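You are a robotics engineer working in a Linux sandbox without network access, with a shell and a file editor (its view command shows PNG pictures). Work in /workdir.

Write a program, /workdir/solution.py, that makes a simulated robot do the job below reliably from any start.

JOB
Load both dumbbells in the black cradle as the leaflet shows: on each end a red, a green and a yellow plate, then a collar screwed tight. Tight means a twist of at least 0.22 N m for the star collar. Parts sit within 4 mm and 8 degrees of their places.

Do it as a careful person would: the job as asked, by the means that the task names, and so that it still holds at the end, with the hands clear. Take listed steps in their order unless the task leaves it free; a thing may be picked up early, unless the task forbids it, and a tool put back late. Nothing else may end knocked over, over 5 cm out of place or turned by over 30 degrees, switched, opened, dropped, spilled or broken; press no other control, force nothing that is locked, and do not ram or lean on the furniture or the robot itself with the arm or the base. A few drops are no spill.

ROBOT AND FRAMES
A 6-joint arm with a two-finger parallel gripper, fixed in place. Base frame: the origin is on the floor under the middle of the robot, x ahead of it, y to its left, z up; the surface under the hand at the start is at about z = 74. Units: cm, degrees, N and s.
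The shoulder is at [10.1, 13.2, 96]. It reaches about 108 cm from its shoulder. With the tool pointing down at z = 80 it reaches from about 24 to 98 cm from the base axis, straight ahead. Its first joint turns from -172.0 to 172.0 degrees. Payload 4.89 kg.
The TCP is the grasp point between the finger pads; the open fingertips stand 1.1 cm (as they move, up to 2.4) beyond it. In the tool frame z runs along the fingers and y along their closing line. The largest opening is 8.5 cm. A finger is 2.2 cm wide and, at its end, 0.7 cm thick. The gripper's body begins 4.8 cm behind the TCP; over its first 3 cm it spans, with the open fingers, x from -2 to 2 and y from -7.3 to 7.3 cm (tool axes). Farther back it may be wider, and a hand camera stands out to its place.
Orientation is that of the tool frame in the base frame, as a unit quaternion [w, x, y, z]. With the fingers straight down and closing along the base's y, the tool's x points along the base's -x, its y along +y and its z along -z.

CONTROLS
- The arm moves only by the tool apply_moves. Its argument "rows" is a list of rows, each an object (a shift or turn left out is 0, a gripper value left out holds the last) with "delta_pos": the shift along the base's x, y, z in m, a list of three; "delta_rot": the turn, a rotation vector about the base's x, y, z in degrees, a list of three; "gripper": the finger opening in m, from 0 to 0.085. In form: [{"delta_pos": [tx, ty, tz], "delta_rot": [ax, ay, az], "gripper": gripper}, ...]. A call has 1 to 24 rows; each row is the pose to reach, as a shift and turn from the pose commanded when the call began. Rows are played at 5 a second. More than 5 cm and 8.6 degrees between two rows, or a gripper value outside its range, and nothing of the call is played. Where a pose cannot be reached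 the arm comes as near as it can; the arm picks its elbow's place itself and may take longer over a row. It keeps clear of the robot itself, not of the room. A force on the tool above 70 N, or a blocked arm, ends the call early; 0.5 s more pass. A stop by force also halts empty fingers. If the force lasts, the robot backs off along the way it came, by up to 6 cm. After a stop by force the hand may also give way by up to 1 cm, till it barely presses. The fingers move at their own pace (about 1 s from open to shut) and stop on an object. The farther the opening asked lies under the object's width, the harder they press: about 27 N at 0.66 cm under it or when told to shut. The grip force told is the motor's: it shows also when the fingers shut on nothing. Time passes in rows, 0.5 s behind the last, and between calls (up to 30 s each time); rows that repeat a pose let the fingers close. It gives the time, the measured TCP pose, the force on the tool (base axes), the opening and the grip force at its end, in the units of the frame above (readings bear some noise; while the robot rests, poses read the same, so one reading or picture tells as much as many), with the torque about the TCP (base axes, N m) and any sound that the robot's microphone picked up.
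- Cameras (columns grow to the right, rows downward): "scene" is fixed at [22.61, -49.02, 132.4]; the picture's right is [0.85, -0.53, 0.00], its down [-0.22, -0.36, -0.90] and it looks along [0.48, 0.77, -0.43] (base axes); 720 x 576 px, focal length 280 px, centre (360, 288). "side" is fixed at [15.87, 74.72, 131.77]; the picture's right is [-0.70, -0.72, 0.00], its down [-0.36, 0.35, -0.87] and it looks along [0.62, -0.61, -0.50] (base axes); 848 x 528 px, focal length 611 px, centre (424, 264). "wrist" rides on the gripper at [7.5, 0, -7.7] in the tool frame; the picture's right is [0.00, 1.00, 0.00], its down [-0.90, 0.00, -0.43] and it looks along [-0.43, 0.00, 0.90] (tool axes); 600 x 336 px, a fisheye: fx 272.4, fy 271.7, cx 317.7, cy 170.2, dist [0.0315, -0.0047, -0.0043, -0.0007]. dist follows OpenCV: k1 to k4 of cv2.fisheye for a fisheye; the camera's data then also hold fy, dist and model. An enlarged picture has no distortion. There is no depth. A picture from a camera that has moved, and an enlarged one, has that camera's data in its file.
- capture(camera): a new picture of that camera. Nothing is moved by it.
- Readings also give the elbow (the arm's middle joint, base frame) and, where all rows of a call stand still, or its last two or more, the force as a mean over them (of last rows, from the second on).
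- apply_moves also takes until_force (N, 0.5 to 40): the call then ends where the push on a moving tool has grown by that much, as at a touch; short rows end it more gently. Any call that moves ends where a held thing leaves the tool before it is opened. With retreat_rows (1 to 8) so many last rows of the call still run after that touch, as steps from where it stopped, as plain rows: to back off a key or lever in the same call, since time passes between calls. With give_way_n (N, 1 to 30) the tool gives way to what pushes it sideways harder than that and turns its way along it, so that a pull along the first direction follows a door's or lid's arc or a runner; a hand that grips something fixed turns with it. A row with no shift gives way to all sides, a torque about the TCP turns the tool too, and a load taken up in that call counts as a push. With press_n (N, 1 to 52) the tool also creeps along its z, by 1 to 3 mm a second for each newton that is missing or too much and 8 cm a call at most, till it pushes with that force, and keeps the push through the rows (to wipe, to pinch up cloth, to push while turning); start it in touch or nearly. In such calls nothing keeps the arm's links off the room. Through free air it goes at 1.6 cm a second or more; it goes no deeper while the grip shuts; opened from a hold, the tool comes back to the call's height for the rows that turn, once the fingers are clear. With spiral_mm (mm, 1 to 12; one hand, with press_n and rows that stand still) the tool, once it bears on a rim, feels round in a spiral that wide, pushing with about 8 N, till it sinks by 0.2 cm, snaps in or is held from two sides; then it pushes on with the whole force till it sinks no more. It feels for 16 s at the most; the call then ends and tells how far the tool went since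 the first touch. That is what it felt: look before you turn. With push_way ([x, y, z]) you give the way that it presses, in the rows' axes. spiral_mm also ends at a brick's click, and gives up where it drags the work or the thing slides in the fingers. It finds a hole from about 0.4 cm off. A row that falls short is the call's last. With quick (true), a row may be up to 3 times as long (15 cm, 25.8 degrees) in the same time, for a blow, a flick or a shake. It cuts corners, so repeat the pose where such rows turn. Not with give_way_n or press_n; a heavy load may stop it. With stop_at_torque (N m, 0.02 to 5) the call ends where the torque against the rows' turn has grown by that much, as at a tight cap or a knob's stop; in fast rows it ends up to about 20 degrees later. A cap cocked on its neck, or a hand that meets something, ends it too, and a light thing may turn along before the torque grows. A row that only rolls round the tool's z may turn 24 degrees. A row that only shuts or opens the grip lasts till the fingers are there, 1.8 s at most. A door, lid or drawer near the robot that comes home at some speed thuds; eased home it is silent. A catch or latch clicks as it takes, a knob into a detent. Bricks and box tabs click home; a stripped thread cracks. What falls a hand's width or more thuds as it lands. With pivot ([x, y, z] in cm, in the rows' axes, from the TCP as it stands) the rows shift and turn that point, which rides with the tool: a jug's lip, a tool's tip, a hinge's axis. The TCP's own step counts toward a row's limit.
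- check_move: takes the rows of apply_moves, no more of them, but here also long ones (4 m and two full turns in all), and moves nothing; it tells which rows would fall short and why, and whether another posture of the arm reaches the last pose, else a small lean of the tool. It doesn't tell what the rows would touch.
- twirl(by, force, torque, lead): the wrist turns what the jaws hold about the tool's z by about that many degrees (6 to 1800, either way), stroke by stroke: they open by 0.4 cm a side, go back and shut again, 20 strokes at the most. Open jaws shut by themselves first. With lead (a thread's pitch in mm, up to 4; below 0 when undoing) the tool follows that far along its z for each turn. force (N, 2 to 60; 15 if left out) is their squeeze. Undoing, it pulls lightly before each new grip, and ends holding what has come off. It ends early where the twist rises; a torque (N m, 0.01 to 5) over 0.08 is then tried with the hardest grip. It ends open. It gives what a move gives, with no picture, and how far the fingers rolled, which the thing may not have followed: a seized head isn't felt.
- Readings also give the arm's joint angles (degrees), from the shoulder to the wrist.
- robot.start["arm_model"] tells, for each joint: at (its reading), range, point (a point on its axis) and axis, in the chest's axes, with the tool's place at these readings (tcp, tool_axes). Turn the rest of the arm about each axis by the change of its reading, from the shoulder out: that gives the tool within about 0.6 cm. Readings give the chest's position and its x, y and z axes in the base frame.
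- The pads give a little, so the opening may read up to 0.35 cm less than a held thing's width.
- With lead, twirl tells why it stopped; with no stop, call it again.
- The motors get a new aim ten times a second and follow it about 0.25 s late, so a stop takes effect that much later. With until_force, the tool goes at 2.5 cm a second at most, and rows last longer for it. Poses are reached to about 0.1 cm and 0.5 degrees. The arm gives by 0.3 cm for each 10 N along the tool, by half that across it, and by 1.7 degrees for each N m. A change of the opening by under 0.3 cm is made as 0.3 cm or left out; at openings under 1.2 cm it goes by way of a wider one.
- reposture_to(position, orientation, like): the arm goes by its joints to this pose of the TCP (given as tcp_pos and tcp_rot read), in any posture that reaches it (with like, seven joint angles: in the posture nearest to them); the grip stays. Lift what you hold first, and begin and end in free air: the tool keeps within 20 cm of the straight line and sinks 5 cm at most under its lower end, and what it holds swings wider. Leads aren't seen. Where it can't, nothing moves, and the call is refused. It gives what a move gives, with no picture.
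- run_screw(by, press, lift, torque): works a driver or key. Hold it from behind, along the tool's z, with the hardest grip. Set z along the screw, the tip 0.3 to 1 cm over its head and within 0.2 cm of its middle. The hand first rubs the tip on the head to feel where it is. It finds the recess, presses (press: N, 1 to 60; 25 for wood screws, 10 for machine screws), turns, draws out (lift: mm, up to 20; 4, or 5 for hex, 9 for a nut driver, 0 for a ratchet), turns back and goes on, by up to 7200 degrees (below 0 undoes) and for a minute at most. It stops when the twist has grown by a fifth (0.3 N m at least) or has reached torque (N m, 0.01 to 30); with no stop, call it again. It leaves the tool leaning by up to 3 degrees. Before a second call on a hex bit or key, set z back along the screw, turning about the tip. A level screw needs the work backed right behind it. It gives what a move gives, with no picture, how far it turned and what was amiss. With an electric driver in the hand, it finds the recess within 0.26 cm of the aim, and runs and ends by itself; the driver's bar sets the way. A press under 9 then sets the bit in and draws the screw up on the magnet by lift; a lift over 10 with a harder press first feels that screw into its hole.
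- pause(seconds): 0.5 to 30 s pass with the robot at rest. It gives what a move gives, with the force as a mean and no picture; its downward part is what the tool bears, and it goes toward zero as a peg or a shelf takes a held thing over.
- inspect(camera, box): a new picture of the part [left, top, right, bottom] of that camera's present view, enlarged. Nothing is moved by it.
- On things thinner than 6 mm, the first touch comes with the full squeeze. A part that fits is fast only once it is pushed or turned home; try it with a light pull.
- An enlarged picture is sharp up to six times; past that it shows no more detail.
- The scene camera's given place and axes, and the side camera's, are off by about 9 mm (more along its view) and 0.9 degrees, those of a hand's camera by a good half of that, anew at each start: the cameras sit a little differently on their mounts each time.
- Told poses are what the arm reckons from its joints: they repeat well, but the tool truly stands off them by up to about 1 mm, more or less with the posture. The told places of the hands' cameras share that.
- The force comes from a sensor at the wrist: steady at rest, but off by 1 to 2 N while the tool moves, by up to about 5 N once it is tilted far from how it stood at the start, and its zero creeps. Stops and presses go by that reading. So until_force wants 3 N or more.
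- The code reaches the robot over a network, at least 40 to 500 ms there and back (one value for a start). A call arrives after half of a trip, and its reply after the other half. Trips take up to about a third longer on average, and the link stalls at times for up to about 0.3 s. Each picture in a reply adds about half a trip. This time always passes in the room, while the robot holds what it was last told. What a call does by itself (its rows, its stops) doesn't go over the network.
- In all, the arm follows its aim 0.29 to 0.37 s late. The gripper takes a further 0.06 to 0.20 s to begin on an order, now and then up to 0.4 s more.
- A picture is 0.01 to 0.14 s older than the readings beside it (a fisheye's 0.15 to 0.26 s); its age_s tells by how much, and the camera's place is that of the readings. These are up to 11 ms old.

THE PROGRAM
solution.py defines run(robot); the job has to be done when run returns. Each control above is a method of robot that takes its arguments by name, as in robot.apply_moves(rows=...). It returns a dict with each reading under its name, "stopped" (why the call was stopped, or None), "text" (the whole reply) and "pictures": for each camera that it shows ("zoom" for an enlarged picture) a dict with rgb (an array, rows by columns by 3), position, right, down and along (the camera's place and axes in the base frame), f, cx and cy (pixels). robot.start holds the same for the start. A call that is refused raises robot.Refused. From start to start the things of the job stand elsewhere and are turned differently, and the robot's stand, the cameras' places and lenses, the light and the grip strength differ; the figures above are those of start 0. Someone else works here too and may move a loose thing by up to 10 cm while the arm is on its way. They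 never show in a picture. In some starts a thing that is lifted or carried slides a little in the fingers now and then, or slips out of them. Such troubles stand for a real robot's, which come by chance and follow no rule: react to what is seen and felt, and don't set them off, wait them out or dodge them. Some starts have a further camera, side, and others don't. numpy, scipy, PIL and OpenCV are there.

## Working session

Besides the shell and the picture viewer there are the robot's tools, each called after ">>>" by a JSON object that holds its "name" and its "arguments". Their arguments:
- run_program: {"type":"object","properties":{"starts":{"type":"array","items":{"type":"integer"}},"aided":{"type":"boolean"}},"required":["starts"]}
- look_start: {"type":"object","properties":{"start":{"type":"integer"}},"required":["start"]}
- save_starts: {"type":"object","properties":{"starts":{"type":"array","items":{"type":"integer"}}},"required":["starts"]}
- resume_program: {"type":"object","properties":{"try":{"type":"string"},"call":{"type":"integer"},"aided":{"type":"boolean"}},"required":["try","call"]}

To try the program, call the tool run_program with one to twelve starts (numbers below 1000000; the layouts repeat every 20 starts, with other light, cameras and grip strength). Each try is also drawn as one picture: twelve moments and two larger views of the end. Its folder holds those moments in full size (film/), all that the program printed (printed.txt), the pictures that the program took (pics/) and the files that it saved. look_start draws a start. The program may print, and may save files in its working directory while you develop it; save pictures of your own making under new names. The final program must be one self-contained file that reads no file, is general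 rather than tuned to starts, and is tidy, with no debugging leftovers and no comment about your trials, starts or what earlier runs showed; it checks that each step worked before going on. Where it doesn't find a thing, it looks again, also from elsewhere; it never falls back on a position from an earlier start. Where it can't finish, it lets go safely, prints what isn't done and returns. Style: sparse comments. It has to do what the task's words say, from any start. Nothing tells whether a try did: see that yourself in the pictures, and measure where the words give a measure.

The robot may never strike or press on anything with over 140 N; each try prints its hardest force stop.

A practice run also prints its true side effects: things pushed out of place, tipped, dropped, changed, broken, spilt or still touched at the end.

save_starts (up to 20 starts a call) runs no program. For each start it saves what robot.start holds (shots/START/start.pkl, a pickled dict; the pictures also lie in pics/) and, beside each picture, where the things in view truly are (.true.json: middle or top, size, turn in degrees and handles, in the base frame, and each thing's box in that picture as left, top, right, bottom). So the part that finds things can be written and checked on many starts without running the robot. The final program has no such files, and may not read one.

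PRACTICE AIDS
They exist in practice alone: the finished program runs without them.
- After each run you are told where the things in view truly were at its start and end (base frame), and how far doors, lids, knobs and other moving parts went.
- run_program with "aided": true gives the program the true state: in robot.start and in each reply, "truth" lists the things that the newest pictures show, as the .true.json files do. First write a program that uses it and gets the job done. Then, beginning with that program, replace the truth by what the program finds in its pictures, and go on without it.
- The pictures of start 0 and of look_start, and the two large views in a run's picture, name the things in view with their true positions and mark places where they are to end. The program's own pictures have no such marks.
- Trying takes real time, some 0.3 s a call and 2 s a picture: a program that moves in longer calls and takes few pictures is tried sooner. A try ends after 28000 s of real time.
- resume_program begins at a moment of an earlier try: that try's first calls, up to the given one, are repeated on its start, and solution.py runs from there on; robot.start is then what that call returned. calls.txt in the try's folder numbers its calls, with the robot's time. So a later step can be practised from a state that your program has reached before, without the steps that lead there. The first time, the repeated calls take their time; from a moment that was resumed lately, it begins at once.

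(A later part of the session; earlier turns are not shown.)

```bash
cd /workdir && cat src/g_bench.py src/f_room.py
```

```text
# ---------------------------------------------------------------- what stands where

def look_pose(target, distance, yaw, tilt):
    R = hand(yaw, CAMERA_TILT - 11 - tilt)
    return target + distance * rot(Z, yaw) @ rot(Y, -tilt) @ Z - R @ CAMERA_AT, R


def distinct(spotted, apart):
    """The best of (score, position, ...) items that lie close together, best first."""
    kept = []
    for item in sorted(spotted, key=lambda item: -item[0]):
        if all(np.linalg.norm(item[1] - other[1]) > apart for other in kept):
            kept.append(item)
    return kept


class Bench:
    """Looks at the bench and keeps track of the parts."""
    PLACES = [(-3, -30), (10, 0), (-14, 0), (-3, 30), (-16, 30), (-16, -30), (16, -30), (0, -14), (0, 14), (16, 30),
              (0, -8, 90, 42), (0, 8, -90, 42)]

    def __init__(self, arm):
        self.arm, self.wood, self.leaflet, self.edge, self.free = arm, None, None, None, None
        self.lying_bars, self.lying_collars, self.racked, self.doubted, self.strays = [], [], [], [], []
        self.cradled, self.loaded, self.collared, self.kept_free = {}, {end: {} for end in ENDS}, [], []

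    def look(self, target, distance, yaw=0, tilt=15, box=None):
        for more, share in product(range(0, 41, 8), (1, 0.6, 0.3)):
            p, R = look_pose(vec(*target), distance, yaw * share, tilt + more)
            if self.arm.joints(p, R) is not None:
                self.arm.travel(p, R, 8.5, min(SAFE_Z, p[2]), rest=2)
                return self.arm.view(box)
        raise Trouble('a place is out of sight')

    def rebase(self, views, shift, yaw):
        self.arm.use_frame(self.arm.frame.moved(shift, yaw))
        for view in views:
            view.rebase(shift, yaw)
            view.mount(self.arm.eye)

    def refine(self, views, reaches):
        shift, yaw, self.arm.eye, found = calibrate(views, self.arm.eye, reaches)
        self.rebase(views, shift, yaw)
        note('calibrated', self.arm.frame.origin, self.arm.frame.yaw, self.arm.eye, found)  #dbg
        if found < 0.6:
            raise Trouble('the cradle was not made out')

    def locate(self, pictures):
        """Sets the bench frame and the camera's mounting, and takes stock."""
        arm = self.arm
        score, frame = find_bench(pictures)
        if score < 0.004:
            raise Trouble('the cradle and its racks were not seen')
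        arm.use_frame(frame)
        views = [self.look((0, 0, 0), 45, box=WIDE_ZOOM)]
        x, y, z, yaw = rough_cradle(views[0])[1]
        self.rebase(views, (x, y, z), yaw)
        for yaw, tilt in ((90, 40), (70, 10), (0, 45), (-70, 10), (-90, 40)):
            views.append(self.look((0, 0, 5), 33, yaw, tilt, WIDE_ZOOM))
        self.refine(views, (36, 28, 20, 14, 9, 6, 4, 3, 2))
        wide = []
        for x, y in self.PLACES[:4]:
            wide.append(self.look((x, y, 0), 39))
            if y == 0:
                views.append(arm.view(WIDE_ZOOM))
        self.refine(views + wide, (5, 4, 3, 2, 2))
        self.wood = table_warmth(wide[2])
        self.edge = find_table_edge(wide[2], self.wood)
        score, foot, yaw = find_leaflet(wide[1], self.wood)
        self.leaflet = (foot, yaw) if score > 0.5 else (vec(15, 0, 0), 0)
        note('edge, leaflet', self.edge, self.leaflet)  #dbg
        self.survey(wide)

    def look_round(self):
        """Wrist pictures from high over the table, to either side and ahead."""
        arm, pictures = self.arm, []
        arm.use_frame(Frame())
        arm.eye = np.zeros(6)
        for yaw in (-30, 30, 0):
            arm.travel(rot(Z, yaw) @ vec(58, 0, 40), hand(yaw), 8.5, rest=2)
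            pictures.append(arm.robot.capture(camera='wrist')['pictures']['wrist'])
        return pictures

    def survey(self, views=()):
        """Takes stock of all parts, looking from more places while some are missing."""
        for x in (BAR_X, -BAR_X):
            if x not in self.cradled:
                self.check_bar(x)
        for side in (1, -1) if len(self.cradled) == 2 else ():
            self.check_stacks(side)
        views = list(views) or [self.look((x, y, 0), 39) for x, y in self.PLACES[:4]]
        self.check_racks({-1: views[0], 1: views[3]})
        self.strays, bars, collars, examined = [], [], [], []
        want_bars, want_collars = 2 - len(self.cradled), 4 - len(self.collared)
        for k, (x, y, *slant) in enumerate(self.PLACES):
            if k >= len(views):
                views.append(self.look((x, y, 0), 34 if slant else 39, *slant))
            collars += spot_collars(views[k], self.wood, self.fixtures(self.cradled))
            collars = distinct(collars, 4)[:want_collars]
            bars = distinct(bars + spot_bars(views[k], self.wood), 10)[:want_bars] if want_bars else []
            if k >= 3:
                self.find_strays(views, examined)
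                sure = sum(score > 0.45 for score, _, _ in collars)
                if len(bars) == want_bars and sure == want_collars and not any(map(self.missing, PLATES)):
                    break
        self.lying_bars = [(p, yaw) for _, p, yaw in bars]
        self.lying_collars = [p for _, p, _ in collars]
        self.free = np.max([Plan(view, self.wood, 0).table for view in views], 0)
        note('racks', [(a.colour[0], p[1]) for a, p in self.racked])  #dbg
        note('stock', bars, collars)  #dbg

    def check_racks(self, views):
        """Notes the plates in the slots; one that is hidden now is kept till a close look finds it gone."""
        seen = [(plate, p) for side, plate in product(views, PLATES) for _, p in spot_plates(views[side], plate, side)]
        hidden = [(plate, p) for plate, p in self.racked if all(abs(p[1] - other[1]) > 1.5 for _, other in seen)]
        self.racked = [(plate, p) for plate, p in seen + hidden
                       if all(np.linalg.norm(p - place) > 1.5 for place in self.doubted)]
        self.doubted = []

    def plates(self):
        """Every plate that is accounted for, as (plate, centre, axes)."""
        loaded = [(plate, vec(x, side * out, AXIS_Z - 0.1)) for (x, side), stack in self.loaded.items()
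                  for plate, out in stack.items()]
        return [(plate, p, np.eye(3)) for plate, p in loaded + self.racked] + self.strays

    def missing(self, plate):
        return sum(kind == plate for kind, _, _ in self.plates()) < len(ENDS)

    def plate_parts(self, kinds=PLATES):
        return [plate_part(plate, 24) @ axes.T + p for plate, p, axes in self.plates() if plate in kinds]

    def fixtures(self, bars):
        racks = [box((RACK_X, side * 30.5, 1.5), (8, 26.6, 3)) for side in (-1, 1)]
        return cradle_parts() + racks + [part for x in bars for part in placed(bar_parts(), (x, 0, AXIS_Z))]

    def find_strays(self, views, examined):
        for plate in filter(self.missing, PLATES):
            for _, place in distinct(spot_strays(views, plate, self.plate_parts([plate])), 5)[:3]:
                note('stray?', plate, _, place)  #dbg
                if self.missing(plate) and all(np.linalg.norm(place - p) > 3 for p in examined):
                    examined.append(place)
                    self.examine(plate, place)

    def examine(self, plate, place):
        """Looks at a place from three sides, and notes the plate that lies, leans or stands there."""
        views = []
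        for yaw, tilt in ((70, 38), (0, 10), (-70, 38)):
            with suppress(Trouble):
                views.append(self.look((*place[:2], 3), 36, yaw, tilt, WIDE_ZOOM))
        if len(views) < 2:
            return
        cover = self.plate_parts() + self.fixtures(self.cradled)
        p, axes = pose_stray(views, plate, place, self.plate_parts([plate]), cover)
        p, axes, found = fit_plate(views, plate, p, axes, [1, 1, 1, 8, 8], (12, 8, 5, 3, 2), self.plate_parts([plate]))
        note('examined', plate, p, axes[:, 1], found)  #dbg
        if found > 0.4 and p[1] > -WORK_Y:
            self.strays.append((plate, p, axes))

    def table(self):
        x, slope = self.edge
        return np.array([(front, y, z) for y in (-90, 90) for front in (x + slope * y, 60) for z in (-3.5, 0)])

    def room(self, without=None, finished=False, collars=True, more=()):
        """The obstacles of now or of the time when the collars go on, but for the thing at one place."""
        def other(p):
            return without is None or np.linalg.norm(p - without) > 1

        foot, yaw = self.leaflet
        board = np.array([(x, y, z) for x, z in ((0, 0), (13.5, 27), (20, 0)) for y in (-22, 22)])
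        parts = self.fixtures((BAR_X, -BAR_X) if finished else self.cradled) + placed([board], foot, rot(Z, yaw))
        parts += [box((0, -WORK_Y - 17, 2.5), (46, 30, 5)), *more]
        parts += [collar_part() @ FLAT + p for p in self.lying_collars if collars and other(p)]
        for x, side in ENDS if finished else self.collared:
            parts.append(collar_part() + (x, side * COLLAR_SEAT, AXIS_Z))
        if finished:
            parts += [plate_part(plate, 16) + (x, side * plate.seat, AXIS_Z) for x, side in ENDS for plate in PLATES]
        else:
            parts += [plate_part(plate, 16) @ axes.T + p for plate, p, axes in self.plates() if other(p)]
            parts += [part for p, yaw in self.lying_bars if other(p) for part in placed(bar_parts(), p, rot(Z, yaw))]
        return Room(self.arm, parts, self.table())

    def free_spots(self):
        """Bare places on the front of the table, the roomiest first."""
        room, spots = ndimage.distance_transform_edt(self.free > 0.5) * Plan.cell, []
        for (i, x), (j, y) in product(list(enumerate(Plan.xs))[::4], list(enumerate(Plan.ys))[::4]):
            spot = vec(x, y, COLLAR_H / 2)
            apart = min([np.linalg.norm(spot - p) for p in self.lying_collars], default=np.inf)
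            clear = all(np.linalg.norm(spot - p) > 15 for p in self.kept_free)
            if x < 0 and abs(y) < 40 and room[i, j] > 4.5 and apart > 9 and clear:
                spots.append((min(room[i, j], 7.5) + 0.2 * min(apart, 15) - 0.02 * abs(y) - 0.1 * abs(x + 16), spot))
        return [p for _, p in distinct(spots, 3)]

    def refind_collar(self, k):
        """Looks for collar k round its last place; gives its position and yaw."""
        old, others = self.lying_collars[k], self.lying_collars[:k] + self.lying_collars[k + 1:]
        for heading, tilt in ((0, 8), (60, 23), (90, 38), (45, 38), (0, 38)):
            view = self.look(old, 30, -heading * np.sign(old[1]), tilt)
            seen = spot_collars(view, self.wood, self.fixtures(self.cradled))
            note('collar', seen)  #dbg
            seen = [(found - np.linalg.norm(p - old) / 100, p, yaw) for found, p, yaw in seen
                    if np.linalg.norm(p - old) < 14 and all(np.linalg.norm(p - other) > 3 for other in others)]
            if seen:
                _, self.lying_collars[k], yaw = distinct(seen, 3)[0]
                return self.lying_collars[k], yaw
        raise Trouble('a collar is not where it was')

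    def refind_bar(self):
        """Looks for the next bar round its last place; gives its position and yaw."""
        old, yaw = self.lying_bars[0]
        view = self.look(old, 30, wrap(yaw, 180))
        for _, p, yaw in distinct(spot_bars(view, self.wood), 10):
            if np.linalg.norm(p - old) < 14:
                p, yaw, found = fit_lying(view, self.wood, bar_shine(), p, yaw, (7, 5, 3, 2, 2))
                note('bar', p, yaw, found)  #dbg
                if found > 0.5:
                    self.lying_bars[0] = p, yaw
                    return p, yaw
        raise Trouble('a bar is not where it was')

    def check_bar(self, x, least=0.42):
        """Notes whether a bar lies in the cradle at x, and about how far along it lies off its place."""
        view, best = self.look((x, 0, AXIS_Z), 22, tilt=8), least
        self.cradled.pop(x, None)
        for y in (0, 0.8, -0.8, 1.6, -1.6, 2.4, -2.4):
            p, yaw, found = fit_lying(view, self.wood, bar_shine(), vec(x, y, AXIS_Z), 0, (7, 5, 3, 2), cradle_parts())
            if found > best and abs(p[0] - x) < 0.6 and abs(yaw) < 3:
                best, self.cradled[x] = found + 0.03, p[1]
            note('cradled', x, p, yaw, found)  #dbg

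    def check_stacks(self, side):
        """Notes which plates sit on the bars' ends of one side, and how far out."""
        view = self.look((0, side * 9.5, AXIS_Z), 30, tilt=12, box=WIDE_ZOOM)
        for x in (BAR_X, -BAR_X):
            before, self.loaded[x, side] = self.loaded[x, side], {}
            for plate in PLATES:
                p = spot_on_bar(view, plate, x, side)
                p, _, found = fit_plate([view], plate, p, np.eye(3), [0.3, 0.5, 0.1, 2, 2], (8, 5, 3, 2))
                note('stack', x, side, plate.colour, p, found)  #dbg
                if found < (0.35 if plate in before else 0.55):
                    break
                self.loaded[x, side][plate] = side * p[1]


# ---------------------------------------------------------------- room for the hand

def hand_balls(opening):
    """Balls (x, y, z, radius) that cover the gripper and its camera, in the tool frame."""
    w, tip = opening / 2, fingertip(opening)
    half = [(x, w + 0.35, z, 0.5) for x in (-0.7, 0.7) for z in tip - np.arange(0.4, 3.8, 0.8)]
    half += [(x, y, z, r) for x in (-0.7, 0.7) for y, z, r in (
        (w + 1.0, tip - 4.2, 1.0), (w + 2.0, tip - 5.3, 1.2), (4.2 + 0.35 * w, -5.4, 1.7), (4.6 + 0.25 * w, -8, 1.8))]
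    body = [(0, 0, z, 4.5) for z in (-9.5, -13, -16.5, -20)] + [(8.2, 0, -9.2, 3), (5, 0, -12, 2.5), (-5, 0, -10, 2)]
    return np.array(half + [(x, -y, z, r) for x, y, z, r in half] + body)


def wrist_balls(arm, q):
    """Balls that cover the wrist joints and the forearm, in the bench frame."""
    tcp, tool, points, axes = arm.kinematics.forward(q)
    last = tcp - 24.2 * tool[:, 2]
    middle = last + axes[4] * ((points[3] - last) @ axes[4])
    first = middle + axes[3] * (((points[0] - middle) @ axes[3]))
    elbow = points[2] + axes[3] * ((first - points[2]) @ axes[3])
    links = ((tcp - 20 * tool[:, 2], last), (last, middle), (middle, first), (first, (first + elbow) / 2))
    centres = np.concatenate([np.linspace(a, b + 1.5 * unit(b - a), 5) for a, b in links])
    return np.c_[arm.frame.local(centres), np.full(len(centres), 4.7)]


def rim_balls(radius, centre, axes):
    return np.c_[lathe([(0, radius - 0.5)], 20) @ axes.T + centre, np.full(20, 0.5)]


def swept(balls, path):
    steps = [p for a, b in zip(path, path[1:]) for p in np.linspace(a, b, int(np.linalg.norm(b - a) / 1.5) + 2)]
    return np.concatenate([balls + (*p, 0) for p in steps or path])


class Room:
    """Convex obstacles, and how far the arm keeps from them. The fingers may come down to the table."""

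    def __init__(self, arm, parts, table):
        self.arm = arm
        self.table, *self.hulls = [np.unique(ConvexHull(part).equations.round(4), axis=0) for part in (table, *parts)]

    def gap(self, balls):
        def nearest(balls, hull):
            return ((balls[:, :3] @ hull[:, :3].T + hull[:, 3]).max(1) - balls[:, 3]).min(initial=np.inf)

        return min(nearest(balls[balls[:, 3] > 1.1], self.table), *(nearest(balls, hull) for hull in self.hulls))

    def hand_gap(self, path, R, opening, least_ball=0.0):
        balls = hand_balls(opening)
        balls = balls[balls[:, 3] > least_ball]
        return self.gap(swept(np.c_[balls[:, :3] @ R.T, balls[:, 3]], path))

    def clearance(self, path, R, opening, least_ball=0.0):
        """Least gap along a path of TCP positions; minus infinity where the arm can't follow it."""
        gap = self.hand_gap(path, R, opening, least_ball)
        for p in path:
            q = self.arm.joints(p, R)
            if q is None:
                return -np.inf
            gap = min(gap, self.gap(wrist_balls(self.arm, q)))
        return gap


@dataclass
class Grasp:
    """The tool's pose, the part's centre in the tool frame, the opening, and the point to come from."""
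    p: np.ndarray
    R: np.ndarray
    hold: np.ndarray
    opening: float
    near: np.ndarray


def best_grasp(room, centre, options, enough=1.5, shift=None, load=None):
    """The roomiest of the options (R, hold, opening, way back, cost), and its gap less its cost.

    With a shift, the hand also has to go that way before it leaves. A load's balls leave with the hand."""
    best, worth = None, -np.inf
    for R, hold, opening, way, cost in sorted(options, key=lambda option: option[-1]):
        if worth >= enough - cost:
            break
        R = off_seam(R)
        p = centre - R @ hold
        if room.hand_gap([p], R, opening) > max(0.15, worth + cost):
            near = p + 9 * way
            path = [room.arm.overhead(near, R), near, p] + ([] if shift is None else [p + shift, near + shift])
            gap = room.clearance(path, R, opening)
            if load is not None:
                gap = min(gap, room.gap(swept(load, [3 * way, 9 * way, path[0] - p])))
            if gap > 0.15 and min(gap, enough) - cost > worth and room.arm.can_go(path, R):
                best, worth = Grasp(p, R, hold, opening, near), min(gap, enough) - cost
    return best, worth


def collar_grasp(room, centre, options, enough=1.5):
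    return best_grasp(room, centre, options, enough, load=rim_balls(COLLAR_TIPS / 2, centre, FLAT))


def bar_options(yaw):
    for turn in (90, -90):
        for roll in (0, 8, -8, 16, -16):
            for opening in (5.5, 4.2):
                sink = (opening / 2 + 0.7) * np.sin(np.radians(abs(roll)))
                hold = vec(0, 0, fingertip(2.8) - (BAR_LYING_Z - 0.5 - sink))
                yield hand(wrap(yaw + turn, 360), 0, roll), hold, opening, Z, abs(roll) / 40 + (5.5 - opening) / 8


def collar_hold(lean):
    """Centre of a collar in the tool frame, when a finger's low corner just clears the table."""
    R = hand(0, lean)
    corner = vec(-1.1 if lean >= 0 else 1.1, 0, fingertip(COLLAR_TIPS))
    aside = 1.1 * (1 - abs(lean) / 45) * (-1 if lean >= 0 else 1)
    return corner + vec(aside, 0, COLLAR_H / 2 - 0.3) @ R


def collar_options(yaw, leans, turns, openings, prefer=0.0):
    for lean, turn, opening in product(leans, turns, openings):
        heading = wrap(yaw + turn, 360)
        cost = abs(heading - prefer) / 900 + (abs(lean) - abs(leans[0])) / 300 + (openings[0] - opening)
        R = hand(heading, lean)
        for way in (Z, -R[:, 2])[:1 + (abs(lean) > 20)]:
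            yield R, collar_hold(lean), opening, way, cost + 0.1 * (way is not Z) + 0.3 * (turn % 30 > 0)


def mounting_options(yaw, prefer=0.0):
    return collar_options(yaw, [COLLAR_LEAN], range(30, 360, 60), [7.0], prefer)


def moving_options(yaw):
    return collar_options(yaw, (0, 15, -15, 30, -28, 45, 55), range(0, 360, 15), (7.0, 6.6))


def bore_options(thick):
    """Ways to set the shut fingertips, by their lower corner, into the bore of a lying part."""
    leans, rolls = (25, 40, 48, 55, 62, -25, 12, -12, 0), (0, 6, -6, 12, -12)
    for yaw, lean, roll in product(range(-165, 166, 15), leans, rolls):
        R = hand(yaw, lean, roll)
        hold = vec(-np.clip(lean / 25, -1.1, 1.1), 0, fingertip(0)) + (0.6 - thick / 2) * Z @ R
        for way in (Z, -R[:, 2])[:1 + (abs(lean) > 20)]:
            yield R, hold, 0, way, (abs(lean - 30) + abs(roll)) / 150


def plate_hold(plate, tilt, shallow=0.0):
    """Centre of a plate in the tool frame, when it hangs under the middle of the pads of a tilted hand."""
    return 0.9 * Z + rot(Y, tilt) @ Z * (plate.tips + 1.5 + shallow)


def pinch_options(plate, axes):
    """Ways to take a plate by its faces, however it stands."""
    for flip, angle in product((0, 180), range(0, 360, 10)):
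        R = axes @ rot(Z, flip) @ rot(Y, angle)
        for skew, shallow in product((25, 40, 0, -30), (0, 0.5, 1)) if R[2, 2] < 0.1 else ():
            cost = abs(skew - 25) / 120 + shallow / 3 + abs(split_yaw(R)[0]) / 900 + (1 + R[2, 2]) / 3
            yield R, plate_hold(plate, skew, shallow), plate.thick + 1.6, -R[:, 2], cost


def wall_options(plate, axes):
    """Ways to take a lying plate with one finger in its bore and the other outside its rim."""
    up = axes[:, 1] * np.sign(axes[2, 1])
    slant = Rotation.align_vectors([up], [Z])[0].as_matrix()
    depth = fingertip(plate.radius - 0.8) - plate.thick / 2 + 0.25
    for yaw, side in product(range(-150, 151, 15), (-1, 1)) if up[2] > 0.75 else ():
        hold = vec(0, side * (plate.radius + 0.85) / 2, depth)
        yield slant @ hand(yaw), hold, plate.radius + 0.15, up, abs(yaw) / 400
```

```bash
cd /workdir && cat src/b_view.py src/c_fit.py
```

```text
# ---------------------------------------------------------------- pictures

class View:
    """A picture with its camera, placed in a frame; eye is the camera's mounting error."""

    def __init__(self, picture, frame, eye=np.zeros(6), fingers=()):
        self.fingers = fingers
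        self.rgb = np.ascontiguousarray(picture['rgb'])
        self.h, self.w = self.rgb.shape[:2]
        u, _, vt = np.linalg.svd(np.array([picture[k] for k in ('right', 'down', 'along')], float))
        self.told = frame.local(picture['position']), u @ vt @ frame.R
        self.f = vec(picture['f'], picture.get('fy', picture['f']))
        self.centre = vec(picture['cx'], picture['cy']) - 0.5
        self.dist = picture['dist'] if picture.get('model') == 'fisheye' else None
        self.mount(eye)

    def mount(self, eye):
        place, axes = self.told
        self.place = place + eye[:3] @ axes
        self.axes = Rotation.from_rotvec(eye[3:], degrees=True).as_matrix().T @ axes

    def rebase(self, shift, yaw):
        step = Frame(shift, yaw)
        self.told = step.local(self.told[0]), self.told[1] @ step.R
        self.fingers = [step.local(part) for part in self.fingers]

    def project(self, points):
        q = (np.asarray(points, float) - self.place) @ self.axes.T
        if self.dist is None:
            return q[..., :2] / np.maximum(q[..., 2:], 1e-2) * self.f + self.centre
        r = np.hypot(q[..., 0], q[..., 1]) + 1e-9
        t = np.arctan2(r, q[..., 2])
        bent = t * (1 + t * t * np.polyval(self.dist[::-1], np.minimum(t, 1.4) ** 2))
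        return q[..., :2] * (bent / r)[..., None] * self.f + self.centre

    def inside(self, uv, margin=0):
        return ((uv >= margin) & (uv <= vec(self.w, self.h) - 1 - margin)).all(-1)

    def read(self, image, points):
        """Values of an image of this view at a 2-D array of points; zero outside."""
        uv = np.clip(self.project(points), -1e4, 1e4).astype(np.float32)
        return cv2.remap(image, uv[..., 0], uv[..., 1], cv2.INTER_LINEAR)


def channels(rgb, blur=0.7):
    return cv2.GaussianBlur(rgb.astype(np.float32), (0, 0), blur).transpose(2, 0, 1) + 6


def ramp(value, low, high):
    return np.clip((value - low) / (high - low), 0, 1).astype(np.float32)


def colour_map(rgb, colour):
    r, g, b = channels(rgb)
    if colour == 'red':
        return ramp(r / np.maximum(g, b), 1.6, 2.2)
    if colour == 'green':
        return ramp(g / np.maximum(r, 0.9 * b), 1.15, 1.5)
    return ramp(np.minimum(r, g) / b, 1.9, 2.8) * ramp(g / r, 0.55, 0.68)


def grid(xs, ys, z):
    x, y = np.meshgrid(xs, ys, indexing='ij')
    return np.dstack([x, y, np.full_like(x, z)])


def find_bench(pictures, frame=Frame()):
    """Rough bench frame from the two rows of plates and the dark cradle between them."""
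    xs, ys, half = np.arange(-40.0, 170), np.arange(-150.0, 151), 50
    red, green, dark, light = np.zeros((4, len(xs), len(ys)), np.float32)
    for picture in pictures:
        view = View(picture, frame)
        value = channels(view.rgb)[0]
        level = np.percentile(value, 92)
        red += view.read(colour_map(view.rgb, 'red'), grid(xs, ys, 7.0))
        green += view.read(colour_map(view.rgb, 'green'), grid(xs, ys, 6.0))
        dark += view.read(ramp(value / level, 0.6, 0.35), grid(xs, ys, 0.5))
        light += view.read(ramp(value / level, 0.45, 0.7), grid(xs, ys, 0.0))
    maps = [m / len(pictures) for m in (red, green, dark, light)]
    cells = grid(np.arange(-half, half + 1.0), np.arange(-half, half + 1.0), 0)
    best = 0.0, None
    for yaw in np.arange(-90.0, 90.1, 2.5):
        x, y, _ = (cells @ rot(Z, yaw)).transpose(2, 0, 1)

        def mean(image, region):
            return np.maximum(cv2.filter2D(image, -1, region.astype(np.float32) / region.sum()), 0)

        score = mean(maps[2], (abs(x) < 11) & (abs(y) < 6)) ** 2
        score *= mean(maps[3], (x > -22) & (x < 12) & (abs(y) < 16) & ((abs(y) > 8) | (x < -13)))
        for side in (-1, 1):
            rack = (abs(x - RACK_X) < 4) & (side * y > RACK_Y[0] - 1) & (side * y < RACK_Y[1] + 1)
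            score *= np.sqrt(mean(maps[0], rack) * mean(maps[1], rack))
        i, j = np.unravel_index(score.argmax(), score.shape)
        if score[i, j] > best[0]:
            best = float(score[i, j]), frame.moved((xs[i], ys[j], 0), yaw)
    return best


# ---------------------------------------------------------------- shapes and outline fitting

def box(centre, size):
    corners = np.array([[i, j, k] for i in (-.5, .5) for j in (-.5, .5) for k in (-.5, .5)])
    return corners * size + centre


def lathe(profile, count=40):
    """Corners of a convex body round the y axis, from (y, radius) pairs."""
    angles = np.arange(count) * 2 * np.pi / count
    return np.concatenate([np.c_[r * np.cos(angles), np.full(count, y), r * np.sin(angles)] for y, r in profile])


def cradle_parts():
    parts = [box((0, 0, 0.365), (22.97, 12.98, 0.33))]
    for x in (-BAR_X, BAR_X):
        for y in (-4.9, 4.9):
            parts.append(box((x, y, 4.2), (2.68, 1.48, 7.3)))
            section = ((0, 7.83), (2.68, 7.83), (2.68, 10.78), (2.23, 10.78), (0, 8.55))
            parts += [np.array([(x + side * a, y + b, z) for a, z in section for b in (-0.78, 0.78)])
                      for side in (-1, 1)]
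    return parts


def plate_part(plate, count=72):
    r, t, edge = plate.radius, plate.thick / 2, 0.2
    return lathe([(-t, r - edge), (edge - t, r), (t - edge, r), (t, r - edge)], count)


def bar_parts():
    rod = lathe([(-BAR_HALF, 1.05), (0.2 - BAR_HALF, 1.25), (BAR_HALF - 0.2, 1.25), (BAR_HALF, 1.05)], 24)
    flanges = [lathe([(side * 6.0, 2.42), (side * FLANGE_D, 2.42)], 6) for side in (-1, 1)]
    return [rod, lathe([(-6, 1.4), (6, 1.4)], 24), *flanges]


def bar_shine():
    """The part of a bar that looks like steel from above; its flanks mirror the table."""
    rod = lathe([(-BAR_HALF, 0.7), (0.2 - BAR_HALF, 0.92), (BAR_HALF - 0.2, 0.92), (BAR_HALF, 0.7)], 16)
    flanges = [box((0, side * 6.4, 1.55), (2.5, 0.8, 1.1)) for side in (-1, 1)]
    return [rod, lathe([(-6, 1.17), (6, 1.17)], 16), *flanges]


def collar_part():
    return lathe([(-COLLAR_H / 2, COLLAR_TIPS / 2), (COLLAR_H / 2, COLLAR_TIPS / 2)], 12)


def collar_marks():
    """Short strokes along the rings and knobs of the upper face of a collar that lies round the z axis."""
    def arc(radius, z, angles):
        ends = np.radians(np.array(angles)[:, None] + (-1, 1))
        return np.dstack([radius * np.cos(ends), radius * np.sin(ends), z + 0 * ends])

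    knob = arc(0.62, 0.5, range(-80, 81, 20)) + 2.22 * X
    rings = [arc(2.06, 0.88, range(0, 360, 12)), arc(1.38, 0.85, range(0, 360, 10))]
    return np.concatenate(rings + [knob @ rot(Z, 60 * k).T for k in range(6)])


def finger_parts(opening):
    """Both fingers in the tool frame, a little oversize."""
    w, tip = opening / 2, fingertip(opening)
    pad = box((0, w + 0.4, tip - 1.9), (2.4, 1.0, 4.0))
    link = np.r_[box((0, w + 1.7, tip - 4.4), (3.0, 3.4, 2.4)), box((0, 3.7, -7.5), (4.2, 6.4, 2))]
    return [part * (1, side, 1) for part in (pad, link) for side in (-1, 1)]


def paint(view, parts):
    mask = np.zeros((view.h, view.w), np.uint8)
    for part in parts:
        corners = np.round(np.clip(view.project(part), -1e4, 1e4) * 16).astype(np.int32)
        cv2.fillConvexPoly(mask, cv2.convexHull(corners), 1, shift=4)
    return mask


def outline(view, parts, cover=(), gap=5.0):
    """Points on the free outline of convex parts: each as two corners and a share, with its normal."""
    corners = np.concatenate(parts)
    uv = view.project(corners).astype(np.float32)
    rows, first = [], 0
    for part in parts:
        a = first + cv2.convexHull(uv[first:first + len(part)], returnPoints=False)[:, 0]
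        b = np.roll(a, -1)
        side = uv[b] - uv[a]
        length = np.linalg.norm(side, axis=1) + 1e-9
        normal = np.c_[side[:, 1], -side[:, 0]] / length[:, None]
        normal *= np.sign(((uv[a] - uv[a].mean(0)) * normal).sum(1))[:, None]
        walked = np.r_[0, np.cumsum(length)]
        at = np.arange(gap / 2, min(walked[-1], 6000), gap)
        k = np.searchsorted(walked, at, 'right') - 1
        rows.append((a[k], b[k], (at - walked[k]) / length[k], normal[k]))
        first += len(part)
    a, b, share, normal = map(np.concatenate, zip(*rows))
    points = view.project(corners[a] + (corners[b] - corners[a]) * share[:, None])
    free, taken = view.inside(points, 4), paint(view, [*parts, *cover])
    for step in (1.6, 4.5):
        u, v = np.clip(np.round(points + normal * step).astype(int), 0, [view.w - 1, view.h - 1]).T
        free &= taken[v, u] == 0
    return a[free], b[free], share[free], normal[free], points[free]


def find_edges(image, points, normals, reach):
    """Offset and height of the strongest rise along each normal."""
    steps = np.arange(-reach - 1, reach + 1.01, 0.5)
    across = normals[:, ::-1] * (-1, 1)
    profile = 0
    for shift in (-1.5, 0, 1.5):
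        uv = ((points + shift * across)[:, None] + normals[:, None] * steps[:, None]).astype(np.float32)
        profile = profile + cv2.remap(image, uv[..., 0], uv[..., 1], cv2.INTER_LINEAR, None, cv2.BORDER_REPLICATE) / 3
    rise, steps, i = profile[:, 4:] - profile[:, :-4], steps[2:-2], np.arange(len(points))
    k = np.argmax(rise * np.exp(-0.5 * (steps / reach) ** 2), 1)
    for _ in range(2):
        k = np.clip(k, 1, len(steps) - 2)
        k = k + (rise[i, k + 1] > rise[i, k]) - (rise[i, k - 1] > rise[i, k]).astype(int)
    k = np.clip(k, 1, len(steps) - 2)
    before, peak, after = rise[i, k - 1], rise[i, k], rise[i, k + 1]
    return steps[k] + np.clip(0.25 * (before - after) / np.minimum(before - 2 * peak + after, -1e-6), -.5, .5), peak


def fit_outline(shape, start, spread, views, images, reaches, floor, cover=()):
    """Fits shape(x) to edges that rise outward in the images; gives x and the share of outline found."""
    start, spread = np.array(start, float), np.array(spread, float)
    x, found = start.copy(), 0.0
    for reach in reaches:
        parts, seen = shape(x), []
        for view, image in zip(views, images):
            a, b, share, normals, points = outline(view, parts, [*view.fingers, *cover])
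            if len(a):
                offset, height = find_edges(image, points, normals, reach)
                seen.append((view, a, b, share[:, None], normals, points + normals * offset[:, None], height))
        if not seen:
            return x, 0.0

        def misses(values):
            corners = np.concatenate(shape(values))
            return np.concatenate([((view.project(corners[a] * (1 - t) + corners[b] * t) - edge) * n).sum(1)
                                   for view, a, b, t, n, edge, _ in seen])

        trust = ramp(np.concatenate([s[-1] for s in seen]), 0.5 * floor, 1.5 * floor)
        miss, step = misses(x), np.zeros(len(x))
        J = np.stack([(misses(x + nudge) - miss) / 1e-3 for nudge in np.eye(len(x)) * 1e-3], 1)
        for _ in range(8):
            weight = 0.1 * trust / (1 + ((miss + J @ step) / (0.15 * reach + 0.3)) ** 2)
            step = -np.linalg.solve(J.T @ (J * weight[:, None]) + np.diag(spread ** -2),
                                    J.T @ (weight * miss) + (x - start) / spread ** 2)
        x = x + step
        found = float((trust * (abs(miss + J @ step) < 1.5)).mean())
    return x, found


def search(score, start, spread, rounds=6, count=400):
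    """Random search that narrows in on the best of score(candidates); gives that one and its score."""
    random, mean, scatter = np.random.default_rng(0), np.array(start, float), np.diag(np.square(spread, dtype=float))
    for _ in range(rounds):
        tried = np.r_[[mean], random.multivariate_normal(mean, scatter, count)]
        scores = score(tried)
        best = tried[np.argsort(-scores)[:count // 20]]
        mean, scatter = best.mean(0), 0.25 * scatter + np.cov(best.T)
    return tried[scores.argmax()], float(scores.max())


def edge_field(image, blur):
    """Direction of the edges, whatever their sign and colour, as a vector of twice their angle."""
    gy, gx = np.gradient(np.sqrt(channels(image, blur)) * blur, axis=(1, 2))
    xx, yy, xy = (gx * gx).sum(0), (gy * gy).sum(0), (gx * gy).sum(0)
    return np.dstack([xx - yy, 2 * xy]) / (xx + yy + 0.04)[..., None]


def placed(parts, p, R=np.eye(3)):
    return [part @ R.T + p for part in parts]


def brightness(view):
    value = channels(view.rgb, 0.6).mean(0)
    return value / np.percentile(value, 80)
```

```bash
cd /workdir && cat src/d_find.py; sed -n 325,342p src/h_job.py
```

```text
# ---------------------------------------------------------------- finding things

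def rough_cradle(view):
    """Shift and turn of the cradle's dark base in a view from above."""
    span = np.arange(-24, 24.01, 0.25)
    image = np.minimum(view.read(brightness(view), grid(span, span, 0.6)), 1)
    best = -np.inf, None
    for yaw in np.arange(-12.0, 12.1):
        x, y, _ = (grid(span[32:-32], span[32:-32], 0) @ rot(Z, yaw)).transpose(2, 0, 1)
        edge = np.maximum(abs(x) - 11.5, abs(y) - 6.5)
        template = (abs(edge - 0.6) < 0.6).astype(np.float32) - (abs(edge + 0.6) < 0.6)
        score = cv2.matchTemplate(image, template, cv2.TM_CCOEFF_NORMED)
        i, j = np.unravel_index(score.argmax(), score.shape)
        best = max(best, (score[i, j], (span[i + 64], span[j + 64], 0.0, yaw)))
    return best


def calibrate(views, eye, reaches):
    """Pose of the cradle and mounting error of the wrist camera, from views of the cradle all round."""
    parts, images = cradle_parts(), [brightness(view) for view in views]

    def shape(x):
        for view in views:
            view.mount(x[4:])
        return placed(parts, x[:3], rot(Z, x[3]))

    spread = [3, 3, 0.15, 3, 0.6, 0.6, 1.2, 0.6, 0.6, 0.6]
    x, found = fit_outline(shape, [0, 0, 0, 0, *eye], spread, views, images, reaches, 0.12)
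    return x[:3], x[3], x[4:], found


def warmth(view):
    r, _, b = channels(view.rgb)
    return np.log(r / b)


def table_warmth(view):
    points = grid(np.arange(-24, 0, 0.5), np.arange(-40, 40, 0.5), 0)
    values = view.read(warmth(view), points)[view.inside(view.project(points), 5)]
    return float(np.percentile(values, 60)) + 0.01


def surfaces(view, wood):
    """Maps of bare steel and of the wooden table, told apart by their warmth."""
    r, g, b = channels(view.rgb)
    cold, tint = wood - np.log(r / b), abs(np.log(g * g / r / b))
    plain = ramp(tint, 0.5, 0.3) * (1 - paint(view, view.fingers))
    return ramp(cold, 0.08, 0.22) * plain, ramp(abs(cold), 0.2, 0.08) * plain * ramp(r, 25, 40)


class Plan:
    """Steel and table as a view shows them, laid out flat at one height."""
    cell = 0.25
    xs, ys = np.arange(-42, 36, cell), np.arange(-58, 58, cell)

    def __init__(self, view, wood, z):
        self.steel, self.table = (view.read(m, grid(self.xs, self.ys, z)) for m in surfaces(view, wood))

    def patch(self, half):
        span = np.arange(-half, half + 0.01, self.cell)
        return grid(span, span, 0)

    @staticmethod
    def mean(image, region):
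        return cv2.filter2D(image, -1, region.astype(np.float32) / region.sum(), borderType=cv2.BORDER_CONSTANT)

    def peaks(self, score, least, apart):
        tops = (score >= least) & (score == ndimage.maximum_filter(score, int(apart / self.cell)))
        return [(score[i, j], i, j) for i, j in np.argwhere(tops)]


def spot_collars(view, wood, cover=()):
    """Collars that lie on the table, as (score, position, yaw): two rings of edges with wood round them."""
    cell = 0.125
    xs, ys, span = np.arange(-30, 30, cell), np.arange(-50, 50, cell), np.arange(-4, 4.01, cell)
    cells = grid(xs, ys, COLLAR_H)
    a, b = edge_field(view.read(view.rgb, cells), 1.0).transpose(2, 0, 1)
    x, y, _ = grid(span, span, 0).transpose(2, 0, 1)
    r, angle = np.hypot(x, y), np.arctan2(x, y)
    table = view.read(surfaces(view, wood)[1], cells)
    score = ramp(Plan.mean(table, abs(r - 3.6) < 0.4), 0.3, 0.6) * (abs(ys) < WORK_Y)
    score *= 1 - view.read(paint(view, cover), cells)
    for radius in (1.38, 2.06):
        ring = (abs(r - radius) < 0.13) / (abs(r - radius) < 0.13).sum()
        along = cv2.filter2D(a, -1, ring * np.cos(2 * angle)) + cv2.filter2D(b, -1, ring * np.sin(2 * angle))
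        score = score * along.clip(0)
    tops = np.argwhere((score > 0.03) & (score == ndimage.maximum_filter(score, 33)))
    tops = sorted(tops, key=lambda top: -score[tuple(top)])[:6]
    fits = [fit_collar(view, vec(xs[i], ys[j], COLLAR_H / 2)) for i, j in tops]
    return [(found, p, yaw) for p, yaw, found in fits if found > 0.38 and abs(p[1]) < WORK_Y]


def spot_bars(view, wood):
    """Likely bars lying on the table, as (score, position, yaw)."""
    plan, yaws, scores = Plan(view, wood, BAR_LYING_Z), np.arange(-90, 90, 4.0), []
    for yaw in yaws:
        x, y, _ = abs(plan.patch(15) @ rot(Z, yaw)).transpose(2, 0, 1)
        score = plan.mean(plan.steel, (x < 0.9) & (y < 12.5)) ** 2
        for side in (-1, 1):
            across = side * (plan.patch(15) @ rot(Z, yaw))[..., 0]
            score *= np.sqrt(plan.mean(plan.table, (across > 1.9) & (across < 3.2) & (y < 12.5)).clip(0))
        scores.append(score * (1 - 0.3 * plan.mean(plan.steel, (x < 0.9) & (y > 13.3) & (y < 14.8))))
    best, which = np.max(scores, 0), np.argmax(scores, 0)
    return [(s, vec(plan.xs[i], plan.ys[j], BAR_LYING_Z), yaws[which[i, j]]) for s, i, j in plan.peaks(best, 0.6, 14)]


def fit_lying(view, wood, parts, p, yaw, reaches, cover=()):
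    """Position, yaw and share found of a steel part on the table."""
    def shape(x):
        return placed(parts, (x[0], x[1], p[2]), rot(Z, x[2]))

    image = ramp(warmth(view), wood - 0.4, wood + 0.03)
    x, found = fit_outline(shape, [p[0], p[1], yaw], [1, 1, 15], [view], [image], reaches, 0.15, cover)
    return vec(x[0], x[1], p[2]), x[2], found


def fit_collar(view, p, R=np.eye(3), spread=(0.4, 0.4, 20)):
    """Centre and turn of a collar whose axis is R's z, and how well its marks lie along edges."""
    marks, free, x = collar_marks(), 1 - paint(view, view.fingers), np.zeros(3)
    scale = 10 * np.linalg.norm(view.project(p + 0.1 * view.axes[0]) - view.project(p))

    def score(tried):
        turns = Rotation.from_rotvec(tried[:, 2:] * Z, degrees=True).as_matrix()
        strokes = (np.einsum('nij,mkj->nmki', turns, marks) + tried[:, None, None] * (1, 1, 0)) @ R.T + p
        du, dv = np.diff(view.project(strokes), axis=2)[:, :, 0].transpose(2, 0, 1)
        a, b = view.read(field, strokes.mean(2)).transpose(2, 0, 1)
        return ((a * (dv * dv - du * du) - 2 * b * du * dv) / (du * du + dv * dv + 1e-12)).mean(1)

    for blur, share in ((0.15, 1), (0.06, 0.25)):
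        field = edge_field(view.rgb, max(0.8, blur * scale)) * free[..., None]
        x, found = search(score, x, share * np.array(spread), 5, 200)
    return p + R @ (x * (1, 1, 0)), x[2], found


def spot_plates(view, plate, side):
    """Likely places of plates of one colour in a rack, as (score, position)."""
    image, body, scores = colour_map(view.rgb, plate.colour), plate_part(plate), []
    ys = side * np.arange(RACK_Y[0] - 2, RACK_Y[1] + 2.1, 0.25)
    arc = np.radians(np.arange(-75, 30, 5.0))
    rim = np.c_[np.sin(arc), 0 * arc, np.cos(arc)] * plate.radius + (RACK_X, 0, RACK_FLOOR + plate.radius)
    seen = view.read(image, rim + ys[:, None, None] * Y).mean(1)
    for y in ys:
        mask = paint(view, [body + (RACK_X, y, RACK_FLOOR + plate.radius)])
        border = cv2.dilate(mask, np.ones((7, 7), np.uint8)) - mask
        scores.append(cv2.mean(image, mask)[0] - cv2.mean(image, border)[0])
    scores = np.array(scores) * seen
    tops = (scores > 0.35) & (scores == ndimage.maximum_filter(scores, 23))
    return [(s, vec(RACK_X, y, RACK_FLOOR + plate.radius)) for s, y in zip(scores[tops], ys[tops])]


def spot_on_bar(view, plate, x, side):
    """The place along a bar's end where a plate's colour shows most."""
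    arc, ys = np.radians(np.arange(-60, 40, 4.0)), side * np.arange(6, 14, 0.1)
    rim = np.c_[np.sin(arc), 0 * arc, np.cos(arc)] * plate.radius + (x, 0, AXIS_Z - 0.1)
    seen = view.read(colour_map(view.rgb, plate.colour), rim + ys[:, None, None] * Y).mean(1)
    return vec(x, ys[ndimage.uniform_filter1d(seen, int(plate.thick * 10) | 1).argmax()], AXIS_Z - 0.1)


def fit_plate(views, plate, p, R, spread, reaches, cover=()):
    """Centre, axes and share found of a plate whose axis is near R's y."""
    body, images = plate_part(plate), [-plate_shade(view, plate) for view in views]

    def axes(x):
        return R @ rot(X, x[3]) @ rot(Z, x[4])

    x, found = fit_outline(lambda x: placed([body], x[:3], axes(x)), [*p, 0, 0], spread, views, images, reaches,
                           0.15, cover)
    return x[:3], axes(x), found


def unexplained(view, plate, known):
    """Where a view shows a plate's colour, but for the plates that are known."""
    taken = cv2.dilate(paint(view, known), np.ones((5, 5), np.uint8))
    return colour_map(view.rgb, plate.colour) * (1 - taken)


def spot_strays(views, plate, known):
    """Places where the views agree on a patch of a plate's colour that no known plate accounts for."""
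    xs, ys, heights, scores = np.arange(-28, 26, 0.5), np.arange(-54, 50, 0.5), (1, 3.5, 6), []
    images = [unexplained(view, plate, known) for view in views]
    for z in heights:
        cells = grid(xs, ys, z)
        votes = [np.sqrt(cv2.blur(view.read(image, cells), (9, 9)).clip(0)) for view, image in zip(views, images)]
        scores.append(np.sort(votes, 0)[-3:].mean(0))
    best, which = np.max(scores, 0), np.argmax(scores, 0)
    tops = np.argwhere((best > 0.25) & (best == ndimage.maximum_filter(best, 13)))
    return [(best[i, j], vec(xs[i], ys[j], heights[which[i, j]])) for i, j in tops if ys[j] > -WORK_Y]


def pose_stray(views, plate, place, known, others):
    """Rough centre and axes of a plate near a place: the pose whose rays cover most colour and least else."""
    origins, rays, weights = [], [], []
    for view in views:
        image = unexplained(view, plate, known)
        weight = image - (1 - image) * (1 - paint(view, [*known, *others, *view.fingers])) * 0.6
        across = view.axes[:2]
        points = grid(*[np.arange(-10, 10.1, 0.5)] * 2, 0)[..., :2] @ across + place
        seen = view.read(weight.astype(np.float32), points).ravel()
        way = points.reshape(-1, 3)[abs(seen) > 0.05] - view.place
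        rays.append(way / np.linalg.norm(way, axis=1)[:, None])
        origins.append(np.tile(view.place, (len(way), 1)))
        weights.append(seen[abs(seen) > 0.05])
    origins, rays, weights = (np.concatenate(a).astype(np.float32) for a in (origins, rays, weights))

    def score(tried):
        centre = tried[:, :3].astype(np.float32)
        axis = (tried[:, 3:] / np.linalg.norm(tried[:, 3:], axis=1)[:, None]).astype(np.float32)
        height, slope = axis @ origins.T - (axis * centre).sum(1)[:, None], axis @ rays.T + 1e-6
        ahead = (origins * rays).sum(1) - centre @ rays.T
        apart = (origins ** 2).sum(1) - 2 * centre @ origins.T + (centre ** 2).sum(1)[:, None]
        half = plate.thick / 2 / abs(slope)
        t = np.clip((height * slope - ahead) / (1.001 - slope ** 2), -height / slope - half, -height / slope + half)
        inside = apart + 2 * t * ahead + t * t - (height + t * slope) ** 2 < plate.radius ** 2
        lowest = centre[:, 2] - plate.radius * np.hypot(*axis[:, :2].T) - plate.thick / 2 * abs(axis[:, 2])
        return inside @ weights + 100 * np.minimum(lowest + 0.2, 0)

    axes = [unit(vec(i, j, k)) for i in (-1, 0, 1) for j in (-1, 0, 1) for k in (0, 1) if (k, j, i) > (0, 0, 0)]
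    x, _ = max((search(score, [*place, *axis], [1.5, 1.5, 1.5, 0.25, 0.25, 0.25], 7, 120) for axis in axes),
               key=lambda result: result[1])
    return x[:3], Rotation.align_vectors([x[3:]], [Y])[0].as_matrix()


def plate_shade(view, plate):
    r, g, b = np.log(channels(view.rgb))
    if plate.colour == 'red':
        return ramp(r - g, 0.15, 1.1)
    if plate.colour == 'green':
        return ramp(g - r, -0.05, 0.7)
    return ramp(g - b, 0.2, 1.2) * ramp(g - r, -0.7, -0.4)


def find_leaflet(view, wood):
    """Middle of the foot of the leaflet's board behind the cradle, and its yaw."""
    plan, best = Plan(view, wood, 0), (-1, None, None)
    allowed = (plan.xs[:, None] > 11) & (abs(plan.ys) < 20)
    for yaw in np.arange(-30, 31, 2.0):
        x, y, _ = (plan.patch(21) @ rot(Z, yaw)).transpose(2, 0, 1)
        front, board = ((side * x > 0.1) & (side * x < 1.3) & (abs(y) < 21) for side in (-1, 1))
        score = (plan.mean(plan.table, front) - plan.mean(plan.table, board)) * allowed
        i, j = np.unravel_index(score.argmax(), score.shape)
        if score[i, j] > best[0]:
            best = score[i, j], vec(plan.xs[i], plan.ys[j], 0), yaw
    return best


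def find_table_edge(view, wood):
    """The table's front edge, as its x at y = 0 and its slope."""
    xs, ys = np.arange(-32, -14, 0.05), np.arange(-36, 20, 1.0)
    table = ndimage.uniform_filter1d(view.read(surfaces(view, wood)[1], grid(xs, ys, 0)), 21, 0)
    edge = xs[(table > 0.5).argmax(0)] + 0.15
    slope, x, *_ = stats.theilslopes(edge, ys, method='joint')
    return x, slope


                      room.clearance(along, R, plate.thick + 0.7, 1.5), 0.5)
            if gap > best[0] + 0.05:
                best = gap, tilt
        note('plate plan', centre, best)  #dbg
        if best[1] is None:
            raise Trouble(f'a {plate.colour} plate is out of reach')
        return best[1]

    def fetch_racked(self, plate, end):
        """Lifts a plate out of a rack; gives its centre in the tool frame."""
        arm, bench = self.arm, self.bench
        choices = [(np.sign(p[1]) != end[1], abs(p[1]), k) for k, (kind, p) in enumerate(bench.racked) if kind == plate]
        if not choices:
            raise Trouble(f'a {plate.colour} plate was not found')
        k = min(choices)[-1]
        centre = bench.racked[k][1]
        bench.doubted = [centre]
        tilt = self.plan_tilt(plate, end, centre)
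```

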